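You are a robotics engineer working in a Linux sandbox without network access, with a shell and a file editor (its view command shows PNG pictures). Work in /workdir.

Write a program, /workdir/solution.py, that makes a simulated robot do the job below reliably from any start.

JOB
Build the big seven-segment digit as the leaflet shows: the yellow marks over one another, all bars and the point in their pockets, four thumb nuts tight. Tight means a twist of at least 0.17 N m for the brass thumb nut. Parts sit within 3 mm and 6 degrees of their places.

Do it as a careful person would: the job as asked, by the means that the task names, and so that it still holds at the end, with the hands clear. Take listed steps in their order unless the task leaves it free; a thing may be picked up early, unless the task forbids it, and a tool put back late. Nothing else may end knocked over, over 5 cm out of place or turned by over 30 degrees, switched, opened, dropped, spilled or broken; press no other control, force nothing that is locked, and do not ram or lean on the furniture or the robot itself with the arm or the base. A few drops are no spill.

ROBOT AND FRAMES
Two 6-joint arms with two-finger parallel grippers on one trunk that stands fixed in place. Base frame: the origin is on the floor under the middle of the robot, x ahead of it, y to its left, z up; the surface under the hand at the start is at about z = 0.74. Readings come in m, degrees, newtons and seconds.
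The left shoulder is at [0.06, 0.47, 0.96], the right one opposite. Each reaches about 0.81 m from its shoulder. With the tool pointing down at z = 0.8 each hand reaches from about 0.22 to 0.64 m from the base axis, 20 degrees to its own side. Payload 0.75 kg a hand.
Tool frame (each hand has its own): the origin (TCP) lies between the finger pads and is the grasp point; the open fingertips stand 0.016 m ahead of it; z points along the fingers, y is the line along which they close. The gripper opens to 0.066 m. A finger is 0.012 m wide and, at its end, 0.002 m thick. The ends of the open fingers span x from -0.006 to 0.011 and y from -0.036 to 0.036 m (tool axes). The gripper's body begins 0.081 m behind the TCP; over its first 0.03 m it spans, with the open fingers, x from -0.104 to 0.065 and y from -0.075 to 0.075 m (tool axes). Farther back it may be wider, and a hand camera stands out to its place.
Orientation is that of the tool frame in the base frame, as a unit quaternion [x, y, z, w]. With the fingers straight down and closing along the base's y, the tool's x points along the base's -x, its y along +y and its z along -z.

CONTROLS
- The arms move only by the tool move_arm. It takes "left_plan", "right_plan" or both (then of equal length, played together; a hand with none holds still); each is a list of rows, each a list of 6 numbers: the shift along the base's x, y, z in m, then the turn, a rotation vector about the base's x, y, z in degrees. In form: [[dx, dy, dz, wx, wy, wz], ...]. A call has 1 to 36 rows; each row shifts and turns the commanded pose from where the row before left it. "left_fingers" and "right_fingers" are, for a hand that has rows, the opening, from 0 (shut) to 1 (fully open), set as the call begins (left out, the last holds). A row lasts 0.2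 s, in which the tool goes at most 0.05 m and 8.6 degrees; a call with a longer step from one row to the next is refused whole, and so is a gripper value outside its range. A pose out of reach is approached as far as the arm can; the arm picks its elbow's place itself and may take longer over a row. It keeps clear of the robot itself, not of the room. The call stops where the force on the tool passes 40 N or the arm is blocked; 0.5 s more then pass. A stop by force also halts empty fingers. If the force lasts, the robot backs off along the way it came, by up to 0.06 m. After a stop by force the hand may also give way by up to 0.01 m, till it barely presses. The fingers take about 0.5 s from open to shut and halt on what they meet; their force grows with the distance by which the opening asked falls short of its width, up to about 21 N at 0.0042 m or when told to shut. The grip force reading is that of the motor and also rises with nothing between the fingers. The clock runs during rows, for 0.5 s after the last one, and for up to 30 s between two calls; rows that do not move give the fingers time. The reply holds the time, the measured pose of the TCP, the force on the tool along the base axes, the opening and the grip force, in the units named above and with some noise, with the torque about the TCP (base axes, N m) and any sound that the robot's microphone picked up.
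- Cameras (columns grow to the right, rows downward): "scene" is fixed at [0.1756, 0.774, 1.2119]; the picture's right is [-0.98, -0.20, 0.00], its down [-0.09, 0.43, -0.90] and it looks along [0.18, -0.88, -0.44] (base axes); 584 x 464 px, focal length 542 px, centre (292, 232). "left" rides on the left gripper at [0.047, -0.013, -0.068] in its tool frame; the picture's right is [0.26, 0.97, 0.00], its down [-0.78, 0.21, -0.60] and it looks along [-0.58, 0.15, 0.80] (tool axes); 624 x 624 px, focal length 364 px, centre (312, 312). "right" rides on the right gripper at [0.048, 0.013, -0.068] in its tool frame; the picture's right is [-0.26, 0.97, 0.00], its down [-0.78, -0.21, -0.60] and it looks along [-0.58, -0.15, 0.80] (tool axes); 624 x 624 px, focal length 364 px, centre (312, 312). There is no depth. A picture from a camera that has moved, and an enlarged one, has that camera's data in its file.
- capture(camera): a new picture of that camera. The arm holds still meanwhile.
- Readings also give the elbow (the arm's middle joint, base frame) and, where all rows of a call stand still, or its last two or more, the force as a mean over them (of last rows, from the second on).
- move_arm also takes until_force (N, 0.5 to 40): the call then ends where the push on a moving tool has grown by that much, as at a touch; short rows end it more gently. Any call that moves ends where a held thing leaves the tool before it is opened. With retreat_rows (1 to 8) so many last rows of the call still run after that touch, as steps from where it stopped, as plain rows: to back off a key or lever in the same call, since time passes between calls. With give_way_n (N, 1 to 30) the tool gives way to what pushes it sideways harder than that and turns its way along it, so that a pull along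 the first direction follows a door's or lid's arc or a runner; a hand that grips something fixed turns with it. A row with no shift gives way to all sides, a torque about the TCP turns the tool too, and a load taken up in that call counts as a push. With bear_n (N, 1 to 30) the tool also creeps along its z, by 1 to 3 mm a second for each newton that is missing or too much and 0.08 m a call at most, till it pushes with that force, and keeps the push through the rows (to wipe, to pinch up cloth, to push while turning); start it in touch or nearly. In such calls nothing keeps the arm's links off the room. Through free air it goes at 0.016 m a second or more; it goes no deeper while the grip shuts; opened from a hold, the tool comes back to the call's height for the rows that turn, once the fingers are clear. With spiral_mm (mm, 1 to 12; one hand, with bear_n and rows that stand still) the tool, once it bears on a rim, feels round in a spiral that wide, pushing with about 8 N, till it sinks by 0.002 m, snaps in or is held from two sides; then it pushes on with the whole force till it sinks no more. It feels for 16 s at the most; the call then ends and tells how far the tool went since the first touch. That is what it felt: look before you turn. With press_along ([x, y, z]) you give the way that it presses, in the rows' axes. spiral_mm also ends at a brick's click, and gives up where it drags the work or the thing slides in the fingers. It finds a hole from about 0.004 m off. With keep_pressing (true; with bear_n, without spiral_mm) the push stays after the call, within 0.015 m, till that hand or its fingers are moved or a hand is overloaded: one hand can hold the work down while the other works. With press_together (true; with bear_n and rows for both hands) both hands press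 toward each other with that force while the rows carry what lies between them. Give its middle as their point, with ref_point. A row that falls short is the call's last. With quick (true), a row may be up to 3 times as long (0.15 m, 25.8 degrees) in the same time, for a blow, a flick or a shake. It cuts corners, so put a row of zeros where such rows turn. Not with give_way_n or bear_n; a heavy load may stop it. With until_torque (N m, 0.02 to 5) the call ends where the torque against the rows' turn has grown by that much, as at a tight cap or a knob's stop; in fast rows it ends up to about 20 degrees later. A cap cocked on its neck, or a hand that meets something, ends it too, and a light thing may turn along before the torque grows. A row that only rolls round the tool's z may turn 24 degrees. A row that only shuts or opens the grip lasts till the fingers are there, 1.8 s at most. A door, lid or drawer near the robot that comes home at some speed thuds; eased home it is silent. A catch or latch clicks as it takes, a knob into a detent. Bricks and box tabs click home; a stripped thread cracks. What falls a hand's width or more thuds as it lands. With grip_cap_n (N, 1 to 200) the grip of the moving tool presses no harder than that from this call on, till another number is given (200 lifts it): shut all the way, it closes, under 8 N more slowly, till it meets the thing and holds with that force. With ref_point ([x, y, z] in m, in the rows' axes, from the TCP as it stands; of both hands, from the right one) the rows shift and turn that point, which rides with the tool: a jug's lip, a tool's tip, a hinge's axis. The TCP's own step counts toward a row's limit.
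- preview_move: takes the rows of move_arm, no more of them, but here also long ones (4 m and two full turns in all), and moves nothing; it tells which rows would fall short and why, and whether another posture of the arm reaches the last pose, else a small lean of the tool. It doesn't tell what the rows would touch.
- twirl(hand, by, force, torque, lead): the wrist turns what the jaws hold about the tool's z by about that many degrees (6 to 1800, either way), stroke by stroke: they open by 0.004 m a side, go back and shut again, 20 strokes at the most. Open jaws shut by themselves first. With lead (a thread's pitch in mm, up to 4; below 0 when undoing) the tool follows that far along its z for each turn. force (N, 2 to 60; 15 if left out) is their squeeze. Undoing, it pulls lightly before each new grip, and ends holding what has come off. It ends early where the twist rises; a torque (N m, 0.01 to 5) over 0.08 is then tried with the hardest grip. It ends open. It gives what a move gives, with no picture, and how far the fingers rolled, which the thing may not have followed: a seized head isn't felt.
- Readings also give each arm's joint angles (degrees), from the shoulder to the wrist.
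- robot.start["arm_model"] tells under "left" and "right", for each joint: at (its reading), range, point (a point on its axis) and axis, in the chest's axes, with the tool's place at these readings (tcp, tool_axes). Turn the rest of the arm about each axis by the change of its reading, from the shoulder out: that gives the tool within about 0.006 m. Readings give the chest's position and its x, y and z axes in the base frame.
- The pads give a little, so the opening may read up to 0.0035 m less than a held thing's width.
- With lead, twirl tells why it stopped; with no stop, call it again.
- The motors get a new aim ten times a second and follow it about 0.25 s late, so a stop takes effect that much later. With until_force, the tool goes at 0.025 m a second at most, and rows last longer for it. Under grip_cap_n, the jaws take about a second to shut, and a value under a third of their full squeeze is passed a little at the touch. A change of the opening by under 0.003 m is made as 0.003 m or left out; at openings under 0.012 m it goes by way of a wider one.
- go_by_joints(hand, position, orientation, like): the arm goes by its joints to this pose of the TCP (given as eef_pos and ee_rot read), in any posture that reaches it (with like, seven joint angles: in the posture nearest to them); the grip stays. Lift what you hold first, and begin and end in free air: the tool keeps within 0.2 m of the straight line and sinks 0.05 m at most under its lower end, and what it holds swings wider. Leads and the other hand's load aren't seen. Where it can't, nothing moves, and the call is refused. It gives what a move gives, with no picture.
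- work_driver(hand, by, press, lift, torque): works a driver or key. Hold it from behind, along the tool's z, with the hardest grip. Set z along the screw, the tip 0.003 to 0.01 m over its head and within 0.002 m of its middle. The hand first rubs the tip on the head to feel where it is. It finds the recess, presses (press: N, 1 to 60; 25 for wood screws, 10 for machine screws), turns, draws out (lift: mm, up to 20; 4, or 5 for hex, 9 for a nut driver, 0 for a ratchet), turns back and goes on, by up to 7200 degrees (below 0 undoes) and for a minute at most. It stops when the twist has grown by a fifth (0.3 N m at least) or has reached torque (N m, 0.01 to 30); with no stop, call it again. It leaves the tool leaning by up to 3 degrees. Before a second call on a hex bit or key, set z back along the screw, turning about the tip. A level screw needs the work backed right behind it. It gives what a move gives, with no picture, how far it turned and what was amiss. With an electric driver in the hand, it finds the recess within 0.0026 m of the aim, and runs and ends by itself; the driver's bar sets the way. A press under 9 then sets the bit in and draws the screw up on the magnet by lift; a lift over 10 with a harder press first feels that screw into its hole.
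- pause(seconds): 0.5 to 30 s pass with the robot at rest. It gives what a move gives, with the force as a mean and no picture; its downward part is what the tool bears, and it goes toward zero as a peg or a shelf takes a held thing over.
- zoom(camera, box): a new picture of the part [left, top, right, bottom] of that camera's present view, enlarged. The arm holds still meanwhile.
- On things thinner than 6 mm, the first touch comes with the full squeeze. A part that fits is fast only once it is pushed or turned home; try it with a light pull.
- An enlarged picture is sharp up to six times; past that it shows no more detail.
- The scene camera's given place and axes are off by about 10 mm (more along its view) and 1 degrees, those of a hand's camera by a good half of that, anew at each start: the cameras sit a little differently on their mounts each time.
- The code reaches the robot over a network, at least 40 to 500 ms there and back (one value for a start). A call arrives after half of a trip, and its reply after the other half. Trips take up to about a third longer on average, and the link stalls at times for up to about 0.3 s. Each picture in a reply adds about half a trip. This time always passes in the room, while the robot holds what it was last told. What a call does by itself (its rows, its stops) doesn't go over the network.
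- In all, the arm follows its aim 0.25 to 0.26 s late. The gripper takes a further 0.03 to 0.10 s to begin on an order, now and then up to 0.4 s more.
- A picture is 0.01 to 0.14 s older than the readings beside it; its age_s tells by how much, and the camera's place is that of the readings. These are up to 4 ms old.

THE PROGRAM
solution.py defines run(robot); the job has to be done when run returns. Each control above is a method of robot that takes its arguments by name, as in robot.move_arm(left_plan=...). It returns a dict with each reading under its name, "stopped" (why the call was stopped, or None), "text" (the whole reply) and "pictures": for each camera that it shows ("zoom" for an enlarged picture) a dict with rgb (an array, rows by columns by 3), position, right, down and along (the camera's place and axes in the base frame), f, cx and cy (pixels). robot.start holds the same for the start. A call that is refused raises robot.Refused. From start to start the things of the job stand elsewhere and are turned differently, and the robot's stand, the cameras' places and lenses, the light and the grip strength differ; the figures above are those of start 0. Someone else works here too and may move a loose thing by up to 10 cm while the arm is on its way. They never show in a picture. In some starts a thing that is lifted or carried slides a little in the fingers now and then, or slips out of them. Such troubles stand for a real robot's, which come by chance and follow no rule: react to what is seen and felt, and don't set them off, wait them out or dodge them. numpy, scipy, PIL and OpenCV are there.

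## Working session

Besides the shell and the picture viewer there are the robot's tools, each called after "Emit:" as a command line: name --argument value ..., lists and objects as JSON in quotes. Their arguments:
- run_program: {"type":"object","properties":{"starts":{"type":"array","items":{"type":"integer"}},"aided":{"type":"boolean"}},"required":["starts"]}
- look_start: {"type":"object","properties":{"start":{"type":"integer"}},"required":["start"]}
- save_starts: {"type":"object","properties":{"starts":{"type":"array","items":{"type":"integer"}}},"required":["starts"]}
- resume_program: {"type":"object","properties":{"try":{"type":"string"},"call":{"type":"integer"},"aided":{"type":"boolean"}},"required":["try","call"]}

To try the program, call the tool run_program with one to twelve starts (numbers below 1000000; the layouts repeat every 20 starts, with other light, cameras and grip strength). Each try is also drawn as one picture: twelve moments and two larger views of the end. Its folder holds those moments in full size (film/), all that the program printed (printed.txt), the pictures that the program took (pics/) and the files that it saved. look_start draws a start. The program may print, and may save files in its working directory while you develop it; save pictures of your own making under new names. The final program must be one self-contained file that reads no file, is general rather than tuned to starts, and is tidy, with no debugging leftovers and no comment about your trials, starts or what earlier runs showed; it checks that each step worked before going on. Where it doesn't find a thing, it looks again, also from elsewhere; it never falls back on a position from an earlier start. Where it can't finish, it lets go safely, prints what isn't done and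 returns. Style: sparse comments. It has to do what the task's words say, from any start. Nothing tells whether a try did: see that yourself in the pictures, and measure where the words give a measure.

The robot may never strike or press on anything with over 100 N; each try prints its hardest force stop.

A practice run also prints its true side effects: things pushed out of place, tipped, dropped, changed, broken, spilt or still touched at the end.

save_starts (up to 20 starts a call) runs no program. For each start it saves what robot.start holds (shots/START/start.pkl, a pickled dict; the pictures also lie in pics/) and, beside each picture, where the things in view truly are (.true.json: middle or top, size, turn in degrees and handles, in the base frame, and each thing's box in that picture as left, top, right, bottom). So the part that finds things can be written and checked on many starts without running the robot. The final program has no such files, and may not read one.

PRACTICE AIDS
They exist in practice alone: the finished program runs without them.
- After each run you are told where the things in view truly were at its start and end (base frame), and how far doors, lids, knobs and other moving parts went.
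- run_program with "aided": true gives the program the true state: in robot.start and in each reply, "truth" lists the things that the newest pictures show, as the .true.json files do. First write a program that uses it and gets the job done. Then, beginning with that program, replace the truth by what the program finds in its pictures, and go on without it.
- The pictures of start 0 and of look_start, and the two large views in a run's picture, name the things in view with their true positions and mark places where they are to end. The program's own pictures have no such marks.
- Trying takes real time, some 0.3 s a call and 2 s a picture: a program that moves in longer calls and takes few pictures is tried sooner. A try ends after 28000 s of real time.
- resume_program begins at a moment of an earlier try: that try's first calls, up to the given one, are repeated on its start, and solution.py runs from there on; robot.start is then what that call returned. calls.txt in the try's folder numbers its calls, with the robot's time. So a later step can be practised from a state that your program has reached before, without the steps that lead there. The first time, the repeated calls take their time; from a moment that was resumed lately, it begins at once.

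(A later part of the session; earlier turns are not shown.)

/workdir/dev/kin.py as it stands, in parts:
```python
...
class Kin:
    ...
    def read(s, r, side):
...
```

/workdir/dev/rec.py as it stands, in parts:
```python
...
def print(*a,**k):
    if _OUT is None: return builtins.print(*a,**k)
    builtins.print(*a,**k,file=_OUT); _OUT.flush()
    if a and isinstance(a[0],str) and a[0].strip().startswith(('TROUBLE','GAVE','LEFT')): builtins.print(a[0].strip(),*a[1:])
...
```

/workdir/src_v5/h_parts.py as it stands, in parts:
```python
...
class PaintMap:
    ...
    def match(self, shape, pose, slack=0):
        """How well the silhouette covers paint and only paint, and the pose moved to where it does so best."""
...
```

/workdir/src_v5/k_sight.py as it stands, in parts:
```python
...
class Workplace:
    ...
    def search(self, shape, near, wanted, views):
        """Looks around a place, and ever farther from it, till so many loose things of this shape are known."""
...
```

```bash
cd /workdir && python3 - <<'E'
import re
def show(run,k,last):
    t=open(f'runs/{run}/out.txt').read(); b=t.split('\nstrokes ')[1:][k]; L=b.split('\n')
    e=[i for i,l in enumerate(L) if l.startswith('TRUE after')][0]
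    print(run,L[0],'|',L[1][:100],'|',L[2][:80])
    for l in L[max(3,e-last):e+1]: print(re.sub(r'\[[\d. ]+\] *$','',l)[:175])
show('039_start614',0,30); show('039_start626',1,24)
E
```

```text
039_start614 left -37.5 60 22 c643 [474.9 -40.7] -1.1 | base s0.85 n80 [-0.2 -0.0 0.1 -0.0 -0.0 0.0] nut s0.84 [-0.2  0.4  0. ] z60.9  | TRUE before [92, 48] [(23.0, 0.817)] [-90.0] 0 0.0
   1950 [-1.5 -0.5 -0.5 0.3 0.4 -0.3] tw 0.04 as 0.6 w22.4 [-0.6 0.2 -0.4 -0.3 0.5 0.4] [-9.3  6.3  2.5] 
   1980 nut s0.62 [0.1 0.4 0.3] z56.6 [(-72.0, 0.812)][-0.7 1.1 -1.4 0.6 0.2 -0.1] tw 0.09 as 0.7 w23.8 [-0.7 1.1 -0.9 0.0 0.6 0.4] [-6.4  4.5  0.9] 
   2010 [-1.4 1.8 -1.3 0.6 0.5 -0.1] tw 0.04 as 1.6 w22.4 [-0.4 1.0 -0.9 -0.3 0.6 0.3] [-8.3  7.1  1.6] 
   2040 [-2.2 1.4 -1.7 0.2 0.5 0.0] tw 0.05 as 0.2 w23.4 [-0.2 0.3 0.3 -0.1 0.5 0.2] [-3.7  1.6 -0.4] 
   2070 [-0.5 0.6 -0.9 0.3 0.0 0.1] tw 0.05 as 0.4 w24.1 [-0.6 0.8 -1.0 0.1 0.8 0.3] [-4.7  3.9  0.1] 
   2100 nut s0.64 [ 0.  -0.2 -0.5] z55.8 [(-180.0, 0.812)][0.2 0.5 -1.1 0.3 0.4 -0.0] tw 0.06 as 0.4 w22.4 [0.3 -0.4 -0.3 -0.3 0.3 0.3] [-9.8  6.6  3. ] 
   2130 [-0.5 1.0 -0.8 0.4 0.1 -0.2] tw 0.07 as 0.4 w23.4 [-0.7 0.7 -0.9 -0.2 0.7 0.1] [-5.7  4.5  1. ] 
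   2160 [-1.0 1.6 -0.9 0.2 0.3 -0.1] tw 0.01 as 1.2 w23.8 [-0.7 1.0 -0.8 -0.0 0.5 0.3] [ 1.1 -0.7  1.5] 
   2190 [0.3 -1.1 0.2 0.2 0.3 -0.1] tw 0.02 as 0.9 w22.4 [0.1 -0.5 0.8 -0.5 0.1 0.2] [-8.   7.3  3.6] 
   2220 nut s0.63 [ 0.9 -0.2  0.2] z55.6 [(64.0, 0.812)][-2.1 0.4 -1.4 0.5 0.5 -0.2] tw 0.04 as 1.0 w23.4 [-0.6 1.2 -1.6 0.2 0.6 0.4] [-4.5  2.7  1.1] 
   2250 [-1.2 1.3 -1.2 0.5 0.1 0.2] tw 0.04 as 1.0 w24.1 [-0.7 1.6 -1.4 0.2 0.9 0.4] [-3.3  1.2 -0.1] 
   2280 [0.3 2.1 -0.3 0.3 0.3 0.1] tw 0.03 as 0.4 w22.4 [-0.1 0.7 0.0 -0.3 0.6 0.3] [-7.3  5.3  2.2] 
   2310 [-1.1 1.3 -1.0 0.3 0.1 -0.3] tw 0.05 as 1.9 w22.4 [-0.3 1.1 -1.2 -0.2 0.6 0.4] [-0.9  0.9  1.2] 
   2340 nut s0.59 [-0.  -0.2 -0.1] z55.2 [(-70.0, 0.811)][-0.6 -0.4 0.1 0.2 -0.0 -0.1] tw 0.07 as 0.5 w22.8 [-0.0 0.5 0.0 -0.1 0.2 0.0] [-6.7  4.3  1.5] 
   2370 [0.0 0.1 -0.5 0.2 -0.1 0.1] tw 0.10 as 0.1 w23.8 [-0.2 0.4 -0.2 -0.3 0.5 0.2] [-5.6  4.   0.8] 
   2400 [-0.2 -0.1 0.2 0.2 0.2 0.0] tw 0.01 as 0.3 w22.4 [0.1 0.2 1.0 -0.2 0.6 0.2] [-6.4  4.6  1.1] 
   2430 [0.2 1.8 -0.2 0.2 0.3 -0.1] tw 0.06 as 1.0 w22.4 [-0.2 0.8 -0.0 -0.3 0.7 0.2] [-4.2  3.8  0.5] 
   2460 nut s0.67 [ 0.3  0.1 -0.1] z54.8 [(155.0, 0.811)][-0.7 0.4 -1.1 0.4 0.1 0.1] tw 0.05 as 0.6 w23.8 [-0.4 1.0 -0.9 -0.1 0.7 0.3] [-6.5  3.9  0.6] 
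   2490 [-0.2 1.4 -1.0 0.1 0.3 -0.1] tw -0.01 as 0.7 w22.4 [-0.2 1.3 -0.7 -0.2 0.3 0.2] [-6.   5.8  1.4] 
   2520 [-0.6 -0.1 -0.2 0.1 -0.1 0.1] tw 0.06 as 0.8 w22.4 [-0.1 0.9 -0.2 -0.0 0.7 0.3] [ 0.4 -1.6  0.2] 
   2550 [-0.1 -0.6 0.3 0.1 -0.0 -0.1] tw 0.07 as 0.4 w23.8 [0.3 0.3 0.8 -0.3 0.4 0.2] [-3.7  2.3 -0.6] 
   2580 nut s0.68 [-0.6  0.1 -0.4] z54.4 [(33.0, 0.811)][-0.7 -0.2 -1.1 0.3 -0.1 -0.1] tw 0.18 as 0.5 w22.4 [-0.4 0.2 -0.8 0.0 0.4 0.2] [-6.8  4.2  1. ] 
   2610 [0.2 1.3 0.4 0.2 -0.1 0.1] tw 0.18 as 1.6 w22.4 [0.1 -0.4 0.6 -0.1 0.3 0.2] [-6.4  5.2  1.7] 
   2640 [0.6 1.4 -0.6 0.2 0.3 0.1] tw 0.16 as 0.9 w22.4 [-0.4 0.6 -0.0 -0.0 0.4 0.3] [-7.9  5.6  1.4] 
   2670 [-0.5 0.2 0.3 0.2 -0.1 -0.0] tw 0.14 as 1.9 w22.4 [0.0 0.1 -0.3 -0.1 0.4 0.2] [-4.5  2.8  1.1] 
   2700 nut s0.60 [0.5 0.2 0.4] z54.8 [(19.0, 0.811)][-0.0 0.4 0.2 0.3 -0.1 0.2] tw 0.13 as 0.5 w22.4 [0.1 0.5 0.8 -0.1 0.4 0.2] [-3.1  1.9  0.8] 
   2730 [0.9 2.4 -0.7 -0.0 0.2 0.2] tw 0.17 as 0.2 w22.4 [0.3 -0.0 -0.2 -0.1 0.2 0.1] [-5.3  4.   1.8] 
   2760 [0.3 -0.2 1.0 0.1 0.3 -0.1] tw 0.15 as 0.2 w22.4 [0.4 -0.2 1.4 -0.6 0.2 0.2] [-8.1  5.2  1.7] 
   2790 [-0.4 1.3 -0.4 0.2 0.3 0.0] tw 0.12 as 1.4 w22.4 [0.3 0.0 0.0 -0.1 0.5 0.4] [-8.8  6.6  1.9] [0.77 0.47] firm 0
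nut s0.89 [-0.4  0.1  0.1] z54.8 
TRUE after [92, 48] [(18.0, 0.811)] [-91.0] 2820 0.18
039_start626 right -30.0 90 38 c932 [491.7 -31.1] -1.0 | base s0.87 n46 [-0.0 0.4 0.0 -0.1 -0.0 0.0] nut s0.87 [-0.2 -0.2  0.3] z60.8  | TRUE before [92, -48] [(97.0, 0.817)] [-91.0] 0 0.0
   1920 [-1.3 0.4 -0.4 0.2 0.1 0.2] tw 0.02 as 0.5 w22.4 [-0.7 -0.6 -0.6 -0.5 0.1 0.1] [-3.3 -2.7  0. ] 
   1950 [-0.6 1.4 0.4 0.2 0.0 -0.0] tw 0.03 as 0.4 w22.5 [0.2 -0.1 0.4 -0.1 -0.2 0.1] [-5.1 -4.9  1.7] 
   1980 [0.3 1.6 0.7 0.1 -0.0 -0.0] tw 0.06 as 0.6 w23.9 [0.5 0.3 0.6 -0.3 -0.0 0.0] [-7.8 -5.6  1. ] 
   2010 nut s0.82 [0.3 0.1 0. ] z55.1 [(-111.0, 0.811)][-0.8 -0.2 -0.8 0.1 0.3 -0.0] tw 0.09 as 0.7 w22.4 [-0.8 -0.8 -0.7 -0.4 -0.1 0.1] [-5.2 -4.7  2. ] 
   2040 [-0.0 0.1 1.0 0.4 0.0 -0.1] tw 0.06 as 1.1 w22.5 [0.8 0.3 1.3 -0.1 -0.2 0.1] [-2.7 -2.9  1.1] 
   2070 [0.5 -0.1 -0.1 0.2 0.1 -0.2] tw 0.06 as 0.1 w23.9 [0.5 0.1 -0.1 -0.4 -0.1 0.1] [-1.3 -1.2  1. ] 
   2100 [-0.1 1.4 -0.8 0.2 0.1 0.2] tw 0.10 as 1.5 w22.5 [-0.2 -0.3 -0.8 -0.3 -0.2 -0.0] [-3.8 -4.3  1.2] 
   2130 nut s0.86 [ 0.1  0.  -0.1] z54.7 [(141.0, 0.811)][-0.2 1.2 0.5 0.2 0.3 0.2] tw 0.08 as 0.4 w23.7 [0.6 0.2 1.0 0.0 -0.2 0.1] [-8.6 -6.8  1.7] 
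   2160 [-1.0 -0.5 0.2 0.0 0.2 -0.1] tw 0.15 as 0.7 w22.4 [-0.8 -0.7 0.4 -0.1 0.3 0.0] [-2.7 -2.4  1.5] 
   2190 [-1.5 1.2 0.5 0.0 0.2 -0.0] tw 0.05 as 0.9 w22.3 [-0.6 -0.4 0.5 -0.2 -0.1 0.2] [-6.3 -4.9  1.6] 
   2220 [-0.7 0.9 -1.0 0.2 0.1 0.2] tw 0.14 as 1.2 w22.4 [-1.1 -0.7 -0.9 -0.4 0.2 0.1] [-4.2 -2.9  1.2] 
   2250 nut s0.83 [ 0.2 -0.1  0.1] z54.7 [(96.0, 0.811)][0.6 0.5 1.2 -0.1 0.0 0.0] tw -0.01 as 0.8 w22.4 [0.1 -0.3 1.0 -0.1 -0.0 0.3] [-7.5 -5.2  1. ] 
   2280 [-0.5 -1.2 -0.4 0.1 0.4 -0.2] tw -0.04 as 0.4 w22.5 [-0.8 -0.7 -0.1 -0.6 0.1 0.4] [-4.1 -3.   0. ] 
   2310 [-1.7 0.6 -1.0 -0.2 0.1 -0.1] tw -0.05 as 0.5 w22.8 [-0.6 -0.5 -0.9 -0.5 -0.1 0.3] [-3.5 -2.6 -0.8] 
   2340 [0.9 0.7 0.4 0.1 0.1 -0.2] tw -0.05 as 1.2 w22.8 [-0.3 -0.3 0.4 -0.2 -0.3 0.1] [-8.  -6.8  1.9] 
   2370 nut s0.86 [ 0.1 -0.1  0.1] z54.7 [(92.0, 0.811)][-1.1 -1.2 -0.4 -0.0 0.4 0.0] tw -0.02 as 0.7 w22.8 [-0.5 -0.7 -0.1 -0.6 -0.0 0.1] [-4.4 -2.8  0.4] 
   2400 [-0.8 -0.4 0.0 0.0 0.3 0.1] tw -0.11 as 0.1 w22.8 [-0.4 -0.7 0.4 -0.4 -0.1 0.4] [-4.  -3.2  0.7] 
   2430 [-0.8 0.2 -0.5 0.0 0.4 -0.0] tw -0.07 as 1.1 w22.8 [-0.9 -0.8 -0.2 -0.3 0.2 0.3] [-8.4 -6.8  2.2] 
   2460 [-1.9 -0.3 -0.3 0.1 0.4 -0.1] tw -0.04 as 1.2 w22.8 [-0.3 -0.3 -0.3 -0.5 0.1 0.2] [-4.7 -4.3  1.3] 
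   2490 nut s0.85 [0.2 0.  0.2] z54.7 [(91.0, 0.811)][-0.8 -0.4 0.1 -0.2 0.0 0.0] tw -0.01 as 0.7 w22.8 [0.1 -0.4 0.3 -0.5 -0.0 0.3] [-5.2 -3.8  0.4] 
   2520 [0.7 0.2 -0.2 0.2 0.2 0.0] tw -0.10 as 0.7 w22.7 [0.3 -0.2 0.5 -0.3 -0.1 0.5] [-6.2 -4.8  1. ] 
   2550 [-1.6 0.0 -0.7 0.1 0.3 0.1] tw 0.01 as 0.6 w22.8 [-0.3 -0.5 -0.4 -0.4 -0.0 0.3] [-4.5 -3.8  0.3] 
   2580 [0.4 0.5 0.1 -0.0 0.3 -0.1] tw -0.03 as 1.5 w22.8 [-0.6 -0.6 0.2 -0.2 0.1 0.4] [-5.7 -4.6  0.9] [0.96 0.76] firm 0
nut s0.90 [-0.1 -0.1  0.4] z54.9 
TRUE after [92, -48] [(91.0, 0.811)] [-90.0] 2610 0.19
```

```bash
cd /workdir && python3 - <<'E'
import re
def show(run,k):
    t=open(f'runs/{run}/out.txt').read(); b=t.split('\nstrokes ')[1:][k]; L=b.split('\n')
    e=[i for i,l in enumerate(L) if l.startswith('TRUE after')][0]
    print(run,L[0],'|',L[1][:100],'|',L[2][:80])
    for l in L[3:e+1]:
        m=re.match(r'\s+(\d+) ',l); y=re.search(r'z(\d+\.\d) \[(.*?)\]',l); w=re.search(r'tw \S+ as \S+ w\S+',l)
        if m: print('  ',m.group(1),y.groups() if y else '',w and w.group(0))
        elif l.strip(): print(l[:90])
show('039_start623',2); show('039_start617',2)
E
```

```text
039_start623 left 0.0 300 142 c1030 [497.5 -31.4] -1.4 | base s0.89 n89 [-0.0 0.3 0.1 -0.0 0.0 -0.0] nut s0.92 [0.6 0.1 0.6] z61.3  | TRUE before [-92, 48] [(58.0, 0.817)] [-92.0] 0 0.0
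   0  tw 0.05 as 0.4 w23.6
   300 ('60.9', '(119.0, 0.817)') tw 0.08 as 1.2 w22.0
   600 ('60.3', '(180.0, 0.816)') tw 0.06 as 1.9 w22.2
   900 ('59.4', '(-132.0, 0.815)') tw 0.07 as 0.5 w23.8
   1200 ('58.6', '(-71.0, 0.814)') tw 0.05 as 1.1 w22.0
   1500 ('57.6', '(-1.0, 0.813)') tw 0.11 as 2.6 w22.4
   1800 ('57.0', '(50.0, 0.813)') tw 0.08 as 1.1 w22.0
   1905  tw 0.07 as 0.4 w23.8
   1965 ('56.3', '(-107.0, 0.812)') tw 0.11 as 1.0 w22.2
   2025  tw 0.10 as 2.2 w22.2
   2085 ('56.2', '(138.0, 0.812)') tw 0.11 as 0.9 w22.0
   2115  tw 0.06 as 0.5 w23.6
   2145  tw 0.09 as 0.3 w23.6
   2175  tw 0.09 as 0.5 w22.0
   2205 ('55.9', '(6.0, 0.811)') tw 0.07 as 0.6 w23.6
   2235  tw 0.10 as 0.2 w23.6
   2265  tw 0.08 as 0.2 w22.2
   2295  tw 0.05 as 0.2 w23.2
   2325 ('55.5', '(-124.0, 0.811)') tw 0.08 as 0.3 w23.8
   2355  tw 0.08 as 1.0 w22.2
   2385  tw 0.09 as 0.9 w22.4
   2415  tw 0.22 as 0.1 w23.8
   2445 ('54.9', '(118.0, 0.811)') tw 0.43 as 0.5 w22.4
   2475 ('55.5', '(101.0, 0.811)') tw 0.41 as 0.2 w22.4
nut s0.93 [0.  0.4 0.2] z55.6 
TRUE after [-92, 48] [(101.0, 0.811)] [-92.0] 2505 0.43
039_start617 left 0.0 300 142 c1055 [484.9 -34.5] -0.8 | base s0.87 n86 [-0.6 -0.1 0.0 0.0 0.0 -0.0] nut s0.93 [ 0.3 -0.2  0.6] z61.3  | TRUE before [-92, 48] [(68.0, 0.817)] [-90.0] 0 0.0
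   0  tw 0.08 as 0.9 w22.3
   300 ('60.6', '(133.0, 0.816)') tw 0.06 as 0.8 w23.6
   600 ('59.7', '(-167.0, 0.815)') tw 0.09 as 1.4 w23.6
   900 ('58.9', '(-105.0, 0.814)') tw 0.06 as 0.2 w22.3
   1200 ('58.1', '(-45.0, 0.814)') tw 0.06 as 0.5 w23.6
   1500 ('57.2', '(15.0, 0.813)') tw 0.09 as 1.8 w22.3
   1800 ('56.4', '(85.0, 0.812)') tw 0.08 as 1.6 w23.8
   1905  tw 0.09 as 0.9 w22.3
   1965 ('56.0', '(-82.0, 0.812)') tw 0.07 as 2.0 w23.1
   2025  tw 0.07 as 0.3 w23.6
   2085 ('55.6', '(158.0, 0.811)') tw 0.07 as 0.2 w23.6
   2115  tw 0.08 as 0.9 w22.1
   2145  tw 0.05 as 0.9 w23.3
   2175  tw 0.07 as 0.4 w23.6
   2205 ('55.4', '(36.0, 0.811)') tw 0.16 as 0.3 w22.3
   2235  tw 0.20 as 2.8 w22.6
   2265 ('55.3', '(-11.0, 0.811)') tw 0.15 as 2.2 w23.1
   2295  tw 0.05 as 2.4 w23.3
   2325  tw 0.16 as 3.6 w22.4
   2355 ('55.5', '(-17.0, 0.811)') tw 0.34 as 3.2 w23.6
   2385 ('55.4', '(-18.0, 0.811)') tw 0.22 as 3.0 w22.3
nut s0.93 [0.5 0.6 0.5] z55.7 
TRUE after [-92, 48] [(-18.0, 0.811)] [-91.0] 2415 0.34
```

```bash
cd /workdir && ls && cmp solution.py solution_v5.py && echo same && wc -l solution.py src/* && cat src/m_nuts.py
```

```text
dev
pics
runs
shots
solution.py
solution_v5.py
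src
src_v1
src_v2
src_v3
src_v4
src_v5
start0
view
same
  2056 solution.py
    97 src/a_base.py
   192 src/b_arm.py
   169 src/c_shapes.py
    35 src/d_outline.py
    88 src/e_world.py
   169 src/f_vision.py
    80 src/g_plates.py
   168 src/h_parts.py
   170 src/i_hand.py
   230 src/j_plan.py
   182 src/k_sight.py
   156 src/l_carry.py
   117 src/m_nuts.py
   224 src/n_job.py
    12 src/z_run.py
  4145 total


NUT_SEAT, THREAD_TOP, THREAD_PITCH = 0.0545, 0.0605, 0.001
SURELY_FREE, SNUG, AMPLE, UTMOST = np.array([5.3, 6.1, 6.9, 9]) * 360
PINCH, STROKE_OPENING = 0.008, 0.04
FIRM_TWIST, FIRM_STROKES = 0.2, 3


def turning_done(nut):
    """The most that a nut at this height can have been turned, in degrees."""
    return max(THREAD_TOP + 1.3 * MM - nut.seat[2, 3], 0) / THREAD_PITCH * 360


def turning_left(nut):
    """About how far a nut at this height has still to be turned, in degrees."""
    return (nut.seat[2, 3] - NUT_SEAT) / THREAD_PITCH * 360


class Tightener(Carrier):
    """Screws nuts down, stroke by stroke; a leaning hand swings around the stud."""

    def sight_nut(self, nut, picture):
        """Measures a nut's height on its stud and follows the tray if that has crept; tells how well the nut was seen."""
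        others = self.world.solids(nut)
        fit = max((Fit(NUT, [picture], guess, (1, 1, 1, 0.3, 0.3, 8), FINE, others) for guess in turned(nut.pose, (0, 10, 20))),
                  key=lambda fit: fit.support)
        print(f'nut s{fit.support:.2f}', (gap(fit.pose, nut.pose)[:3] * 1e3).round(1), f'z{(fit.pose[2, 3] - TRAY) * 1e3:.1f}', end=' ')  #dbg
        if fit.support > 0.5:
            shift = gap(fit.pose, nut.pose)[:3]
            nut.seat = moved(nut.seat, shift * EZ)
            self.world.put_base(moved(self.world.base, shift * (1, 1, 0)))
            if turning_left(nut) < 360:
                nut.enough = min(nut.enough, max(nut.turned + turning_left(nut) + 400, AMPLE))
        return fit.support

    def swing(self, strokes, nut, start, end, opening=None):
        """Swings the hand around the nut from one heading to another; gives the joint positions on the way."""
        yaws = np.linspace(start, end, 2 + int(abs(end - start) / (6.1 if strokes.pitch else 7.1)))
        way = strokes.hand.solve(turning_poses(apply(nut.pose, EZ * PINCH), strokes.pitch, yaws))
        strokes.hand.through(way[1:], 3, strokes.play, opening)
        return way

    def swing_back(self, strokes, nut, start, end):
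        """Swings with open fingers, and learns from it how far the arm's joints stay behind."""
        way = self.swing(strokes, nut, start, end, STROKE_OPENING)
        for joint, (step, short) in enumerate(zip(way[-1, :3] - way[-2, :3], way[-1] - strokes.hand.q)):
            if abs(step) > np.radians(0.15):
                entry = int(step > 0), joint
                strokes.play[entry] = np.clip(strokes.play[entry] + 0.6 * short * np.sign(step), 0, np.radians(2))

    def stroke(self, strokes, nut, start, end):
        """Grips and turns; tells whether the nut held against it, by its twist or by forcing the hand aside."""
        hand, centre = strokes.hand, apply(nut.pose, EZ * PINCH)
        print(E6(hand.error(turning_poses(centre, strokes.pitch, [start])[0], PINCH_POINT)), end=' ')  #dbg
        hand.settle(turning_poses(centre, strokes.pitch, [start])[0], PINCH_POINT, 2.5 * MM)
        hand.fingers(0)
        if abs(hand.width - 0.023) > 0.003:
            raise Trouble('the nut was missed')
        before = apply(hand.pose, PINCH_POINT)
        nut.turned += start - end
        nut.seat[2, 3] = max(nut.seat[2, 3] - (start - end) / 360 * THREAD_PITCH, min(nut.seat[2, 3], NUT_SEAT))
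        self.world.put_base(self.world.base)
        self.swing(strokes, nut, start, end)
        twist = hand.torque[2] + np.cross(hand.pose[:3, 3] - centre, hand.force)[2]
        aside = norm((apply(hand.pose, PINCH_POINT) - before)[:2])
        nut.twist = max(nut.twist, twist)
        print(f'tw {twist:.2f} as {aside * 1e3:.1f} w{hand.width * 1e3:.1f}', E6(hand.error(turning_poses(centre, strokes.pitch, [end])[0], PINCH_POINT)), hand.force, np.degrees(strokes.play[[1, 0], [1, 2]]), end=' ')  #dbg
        if hand.width < 0.012:
            raise Trouble('the fingers slipped off the nut')
        return twist > FIRM_TWIST or aside > 3.5 * MM

    def run_down(self, strokes, nut):
        """Turns till the nut holds against several strokes or, where that is not felt, well past the thread's end."""
        firm, yaw, sighted, best_seen = 0, strokes.finish, nut.turned, 0
        while nut.turned < (SNUG if firm >= FIRM_STROKES else min(nut.enough, UTMOST)):
            free = min(SURELY_FREE - nut.turned, turning_left(nut) + 180)
            start, end = strokes.next(free, firm)
            print('\n  ', round(nut.turned), end=' ')  #dbg
            self.swing_back(strokes, nut, yaw, start)
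            if nut.turned - sighted >= (200 if free > 60 else 120) or firm:
                seen, sighted = self.sight_nut(nut, strokes.hand.snap()), nut.turned
                print([(x['yaw'], x['centre'][2]) for x in LOG[-1][2].get('truth', []) if 'nut' in x['name'] and norm(np.array(x['centre']) - nut.middle) < .03], end='')  #dbg
                best_seen = max(best_seen, seen)
                if seen < 0.68 * best_seen:
                    raise Trouble('the nut has moved with the tray')
            held = self.stroke(strokes, nut, start, end) and free <= 60
            firm, yaw = max(firm + (1 if held else -1), 0), end
        print('firm', firm)  #dbg

    def tighten(self, nut, whim):
        low = apply(self.world.base, np.r_[nut.seat[:2, 3], NUT_SEAT + PINCH])
        strokes = plan_strokes(self.hands, self.world, nut, low, STROKE_OPENING, whim)
        if not strokes:
            raise Trouble('no hand can turn the nut')
        hand = self.use(strokes.hand)
        print('\nstrokes', hand.side, strokes.pitch, round(strokes.first - strokes.last), round(strokes.finish - strokes.last), f'c{len(LOG) + BASECALL[0]}', (self.world.base[:2, 3] * 1e3).round(1), round(yaw_of(self.world.base), 1))  #dbg
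        hand.fingers(STROKE_OPENING)
        hand.travel(hand.solve(turning_poses(low + EZ * 0.035, strokes.pitch, [strokes.finish])[0]))
        picture = hand.snap()
        self.check_base(picture)
        if self.sight_nut(nut, picture) < 0.5:
            raise Trouble('the nut is not on its stud')
        truthshot(hand, nut, 'before')  #dbg
        hand.sink(turning_poses(apply(nut.pose, EZ * PINCH), strokes.pitch, [strokes.finish])[0], PINCH_POINT, 0.0, 1.5 * MM)
        self.run_down(strokes, nut)
        hand.fingers(STROKE_OPENING)
        hand.lift(0.04)
        picture = hand.snap()
        self.sight_nut(nut, picture)
        truthshot(hand, nut, 'after')  #dbg
        nut.tight = turning_left(nut) < 3 * 360
        if not nut.tight:
            nut.turned, nut.enough = turning_done(nut), np.inf
            raise Trouble('the nut has not run down its thread')
        print(f'A nut is down after {nut.turned / 360:.1f} turns of the fingers, with a twist of up to {nut.twist:.2f} N m.')
        if not self.check_base(picture):
            self.relocate_base()
```

```bash
cd /workdir && cat src/j_plan.py
```

```text
HOVER = 0.05
PINCH_POINT = EZ * 9 * MM
AROUND = range(0, 360, 30)
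# Per shape: the point between the pads, the headings along which they close, the width, and a surcharge.
GRIPS = {
    SPACER: [((0, 0, 10), AROUND, 15, 0)],
    NUT: [((0, 0, 9.5), AROUND, 24.1, 0)],
    POINT: [((0, 0, 16.5), AROUND, 14, 0)],
    BAR: [((0, 0, 16.5), (90, 270), 14, 0), ((9, 0, 16.5), (90, 270), 14, 1), ((-9, 0, 16.5), (90, 270), 14, 1),
          ((0, 0, 16), (0, 180), 52, 5)],
    BOARD: [((CHIP_X, 0, 9), (0, 180), 14, 0), ((CHIP_X, 0, 9), (90, 270), 26, 5)],
    REFLECTOR: [((0, 0, 5.5), (0, 180), 22, 0)],
}


@functools.lru_cache(None)
def grasps(shape):
    """All tool poses on a shape, in its frame, with their widths and surcharges."""
    rows = [(frame(np.array(point) * MM, pointing(heading - 90, pitch)) @ frame(EZ * 2.5 * MM - FINGERTIP), width * MM, extra)
            for point, headings, width, extra in GRIPS[shape] for heading in headings for pitch in np.arange(-180, 180, 7.5)]
    return tuple(np.array(column) for column in zip(*rows))


def strain(hand, poses, rise=HOVER):
    """How awkward these tool poses are for a hand; infinite where it cannot come down to them."""
    cost = np.full(poses.shape[:-2], np.inf)
    steep = poses[..., 2, 2] < -0.59
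    q, above = hand.solve(poses[steep]), hand.solve(moved(poses[steep], EZ * rise))
    edge = np.degrees(np.minimum(np.minimum(q, above) - LOWEST, HIGHEST - np.maximum(q, above)))
    tilt = np.degrees(np.arccos(np.clip(-poses[steep][:, 2, 2], -1, 1)))
    total = (tilt / 32) ** 2 + (np.clip(1 - edge / (10, 10, 26, 20, 12, 15), 0, 1) ** 2).sum(1) * 3
    cost[steep] = np.where(edge.min(1) > 3, total, np.inf)
    return cost


class Plan:
    def __init__(self, cost, hand, grasp, width, goal):
        self.cost, self.hand, self.grasp, self.width, self.goal, self.final = cost, hand, grasp, width, goal, False


class Crowding:
    """Tells how hemmed in the hand is at a pose, opened from a width; infinite where it would touch something."""

    def __init__(self, world, *but):
        self.gauge = functools.lru_cache(None)(lambda width: world.gauge(Outline(min(width + 0.011, FULL_OPENING)), *but))
        self.known = {}

    def __call__(self, pose, width):
        key = (pose.round(4) + 0.0).tobytes(), width
            room = self.gauge(width)(moved(pose, EZ * 2.5 * MM))
            self.known[key] = ramp(room, 5 * MM, 2.5 * MM) + 20 * ramp(room, 2.5 * MM, 0) if room > 0.5 * MM else np.inf


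def plan_carry(hands, world, thing, goals, surcharges, rise, whim):
    """The easiest way for one hand to take a thing to one of the goals without touching anything else, or None.

    A whim above zero shuffles the options, so that a way that has failed is not tried over and over.
    """
    poses, widths, extras = grasps(thing.shape)
    holders = [hand for hand in hands if hand.held is thing]
    if holders:
        hands, poses, widths, extras = holders, inv(holders[0].grip)[None], [holders[0].width + MM], 0
    chance, options = np.random.default_rng(whim), []
    surcharges = surcharges + min(whim, 4) * chance.random(len(goals))
    for number, hand in enumerate(hands):
        pick = (np.zeros(1) if holders else strain(hand, thing.pose @ poses)) + extras + min(whim, 4) * chance.random(len(poses))
        usable = np.flatnonzero(np.isfinite(pick))
        total = pick[usable] + strain(hand, goals[:, None] @ poses[usable], rise) + surcharges[:, None]
        goal, grasp = np.nonzero(np.isfinite(total))
        options.append(np.c_[total[goal, grasp], np.full(len(goal), number), usable[grasp], goal])
    options = np.concatenate(options)
    at_start, at_goal, best = Crowding(world), Crowding(world, thing), None
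    for cost, *indices in options[np.argsort(options[:, 0])[:30000]]:
        if (best and cost >= best.cost) or len(at_start.known) + len(at_goal.known) > 900:
            break
        number, grasp, goal = map(int, indices)
        cost += 0 if holders else at_start(thing.pose @ poses[grasp], widths[grasp])
        cost += at_goal(goals[goal] @ poses[grasp], widths[grasp]) if np.isfinite(cost) else 0
        if cost < (best.cost if best else np.inf):
            best = Plan(cost, hands[number], poses[grasp], widths[grasp], goals[goal])
    return best


def effort(hands, world, thing, starts, goals, surcharges, rise):
    """For each start, the least strain of carrying a thing on to a goal; a bar's first two goals are in its pocket."""
    poses, widths, extras = grasps(thing.shape)
    least, tools, crowding = np.full(len(starts), np.inf), goals[:, None] @ poses, Crowding(world, thing)
    for hand in hands:
        costs = strain(hand, tools, rise) + surcharges[:, None]
        for goal, grasp in np.argwhere(np.isfinite(costs[:2])) if thing.shape is BAR else ():
            costs[goal, grasp] += crowding(tools[goal, grasp], widths[grasp])
        place = costs.min(0) + extras
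        usable = np.isfinite(place)
        if usable.any():
            least = np.minimum(least, (strain(hand, starts[:, None] @ poses[usable]) + place[usable]).min(1))
    return least


def turned(pose, yaws):
    return np.array([pose @ frame(rotation=turn(EZ, yaw)) for yaw in yaws])


def variants(shape, pose):
    """The poses in which a shape looks the same as in this one."""
    if shape in PLATES:
        return pose[None]
    poses = turned(pose, (0, 180) if shape is BAR else range(0, 360, 15))
    return np.r_[poses, poses @ frame(EZ * shape.height, turn(EY, 180))] if shape is SPACER else poses


def plate_places(world, plate):
    """Where a plate can be put down: around its place in the kit, with a surcharge for going off it."""
    side, cloud = 1 if plate.shape is BOARD else -1, world.cloud(plate)
    places, surcharges = [], []
    for x, y, yaw in itertools.product((0, -13, -26, 13), (0, -13, -24), (0, -7, 7)):
        place = world.base @ frame(np.array([x, (155 + y) * side, 8 * (side > 0)]) * MM, turn(EZ, yaw))
        hindrance = (np.abs(apply(inv(place), cloud))[:, :2] < PLATE_HALF + 4 * MM).all(1).any()
        places += list(turned(place, (0, 180)))
        surcharges += [math.hypot(x, y, 2 * yaw) / 25 + 80 * hindrance] * 2
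    return np.array(places), np.array(surcharges)


def free_spots(world, thing):
    """Level, free spots on the tray or on a plate that lies firmly, and their surcharges."""
    grid = [(x, y) for x in (-108, -40, 0, 40, 108) for y in (*range(92, 360, 40), *range(-92, -300, -40))]
    spots = [(spot, 0) for spot in apply(world.base, raised(np.array(grid), 0))]
    for plate in world.all(BASE, BOARD):
        if tilt_of(plate.pose) < 1.5 and (plate.seat is None or world.topmost.shape is BASE):
            tops = apply(plate.pose, raised(np.array([(28, 0), (0, 42), (0, -42), (-50, 42), (-50, -42)]), plate.shape.top / MM))
            spots += [(spot, 0.5 if plate.shape is BOARD else 4) for spot in tops]
    others = np.r_[world.cloud(thing), apply(world.base, RAILS)]
    footprint = raised(circle(0, 0, thing.shape.radius / MM + 3, 12), 0)
    return [(spot, extra + 6 * world.failures_near(spot, 0.03) + norm(spot - thing.middle)) for spot, extra in spots
            if np.abs(world.floor(spot + footprint) - spot[2]).max() < 2 * MM
            and np.linalg.norm((others[others[:, 2] > spot[2] + 0.003] - spot)[:, :2], axis=1).min() > thing.shape.radius + 0.01]


def part_places(world, thing, grip):
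    """Where a small part can be put down: upright and, if need be, on its side and on its head."""
    shape, spots = thing.shape, free_spots(world, thing)
    tilt = tilt_of(thing.pose) if grip is None else angle(grip[:3, 2], -EZ)
    level = np.cross(thing.pose[2, :3], EZ) if grip is None else grip[1, :3]
    roll = 0 if shape is BAR else max(AROUND, key=lambda yaw: level @ turn(EZ, yaw)[:, 0])
    stages = [[np.eye(3), turn(EX, 180)] if shape is SPACER else [np.eye(3)],
              [turn(EX, side) @ turn(EZ, -roll) for side in (90, -90)], [turn(EX, 180)]]
    for rotations in stages[:1 + (tilt > 25) + (tilt > 120 and shape is not SPACER)] if spots else ():
        places = [resting(shape, turn(EZ, yaw) @ rotation, spot, spot[2])
                  for spot, _ in spots for rotation in rotations for yaw in AROUND]
        yield np.array(places), np.repeat([extra for _, extra in spots], len(places) // len(spots))


def plan_relay(hands, world, thing, goal, rise, whim):
    """A way to a place where the thing can be gripped anew, and from which its goal is easier to reach."""
    goals, grip = variants(thing.shape, goal), next((hand.grip for hand in hands if hand.held is thing), None)
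    places, costs, extras, worth = np.zeros((0, 4, 4)), [], [], np.zeros(len(goals))
    for stage, surcharges in [plate_places(world, thing)] if thing.shape in PLATES else part_places(world, thing, grip):
        aims = goals, worth
        onward = 2.5 + surcharges + np.minimum(effort(hands, world, thing, stage, *aims, rise), 100)
        best = np.argsort(onward)[:96]
        goals, worth = np.r_[goals, stage[best]], np.r_[worth, onward[best]]
        places, costs, extras = np.r_[places, stage], np.r_[costs, onward], np.r_[extras, 2.5 + surcharges]
    checked = []
    while len(places) and len(checked) < 10:
        plan = plan_carry(hands, world, thing, places, costs, HOVER, whim)
        if not plan:
            break
        there, later = Thing(thing.shape, plan.goal), World()
        later.things = [there] + [other for other in world.things if other is not thing]
        onward = plan_carry(hands, later, there, *aims, rise, 0)
        unlike = np.abs(places - plan.goal)
        chosen = unlike.sum((1, 2)).argmin()
        hitch = max(extras[chosen] + (onward.cost if onward else 90) - costs[chosen], 0)
        plan.cost += hitch
        checked.append(plan)
        if hitch < 1:
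            break
        turned_alike = unlike[:, :3, :3].max((1, 2)) < (0.1 if thing.shape in PLATES else 0.6)
        costs[turned_alike & (unlike[:, :3, 3].max(1) < 0.008)] += hitch
    return min(checked, key=lambda plan: plan.cost, default=None)


def plan_next(hands, world, thing, goal, rise, whim):
    """The next leg of a thing's way to its goal, or None; `final` tells whether it ends there."""
    goals = variants(thing.shape, goal)
    direct = plan_carry(hands, world, thing, goals, np.zeros(len(goals)), rise, whim)
    if direct:
        direct.final = True
    relay = None if direct and direct.cost < 3.5 else plan_relay(hands, world, thing, goal, rise, whim)
    return min((plan for plan in (direct, relay) if plan and plan.cost < 80), key=lambda plan: plan.cost, default=None)


def turning_poses(centre, pitch, yaws):
    """Tool poses that pinch a point and swing around the vertical through it."""
    return np.array([frame(centre, pointing(yaw, pitch)) @ frame(-PINCH_POINT) for yaw in yaws])


class Strokes:
    """A hand's clockwise sweep around a nut, from the first to the last heading; short strokes end at the finish."""

    def __init__(self, hand, pitch, first, last, finish):
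        self.hand, self.pitch, self.first, self.last, self.finish = hand, pitch, first, last, finish
        self.play = np.array([PLAY, PLAY])

    def next(self, free, firm):
        """The first and last heading of a stroke, with so many degrees to go that are sure to be free."""
        end, span = (self.last, free) if free > 60 else (self.finish, 30 if firm or free < -150 or abs(self.pitch) > 25 else 60)
        return end + (min(span, self.first - end) + 0.1) // 15 * 15, end


def plan_strokes(hands, world, nut, centre, opening, whim):
    room, chance, best = world.gauge(Outline(opening), nut), np.random.default_rng(whim), (np.inf, None)
    for hand, pitch in itertools.product(hands, np.arange(-52.5, 53, 7.5)):
        x, y, _ = centre - hand.shoulder
        outward, sweep = math.degrees(math.atan2(y, x)), 150 if pitch == 0 else 60
        yaws = outward + np.arange(sweep, -sweep - 1, -7.5)
        poses = turning_poses(centre, pitch, yaws)
        strains = strain(hand, poses, 0.035)
        free = [np.isfinite(cost) and room(pose) > 2 * MM for cost, pose in zip(strains, poses)]
        for usable, run in itertools.groupby(range(len(yaws)), free.__getitem__):
            run = list(run)
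            if usable and len(run) > 4:
                finish = min(yaws[run[4:]], key=lambda yaw: abs(yaw - outward + 7))
                cost = 60 / (len(run) - 1) + strains[run].mean() + abs(finish - outward) / 15 + min(whim, 3) * chance.random()
                if cost < best[0]:
                    best = cost, Strokes(hand, pitch, yaws[run[0]], yaws[run[-1]], finish)
    return best[1]
```

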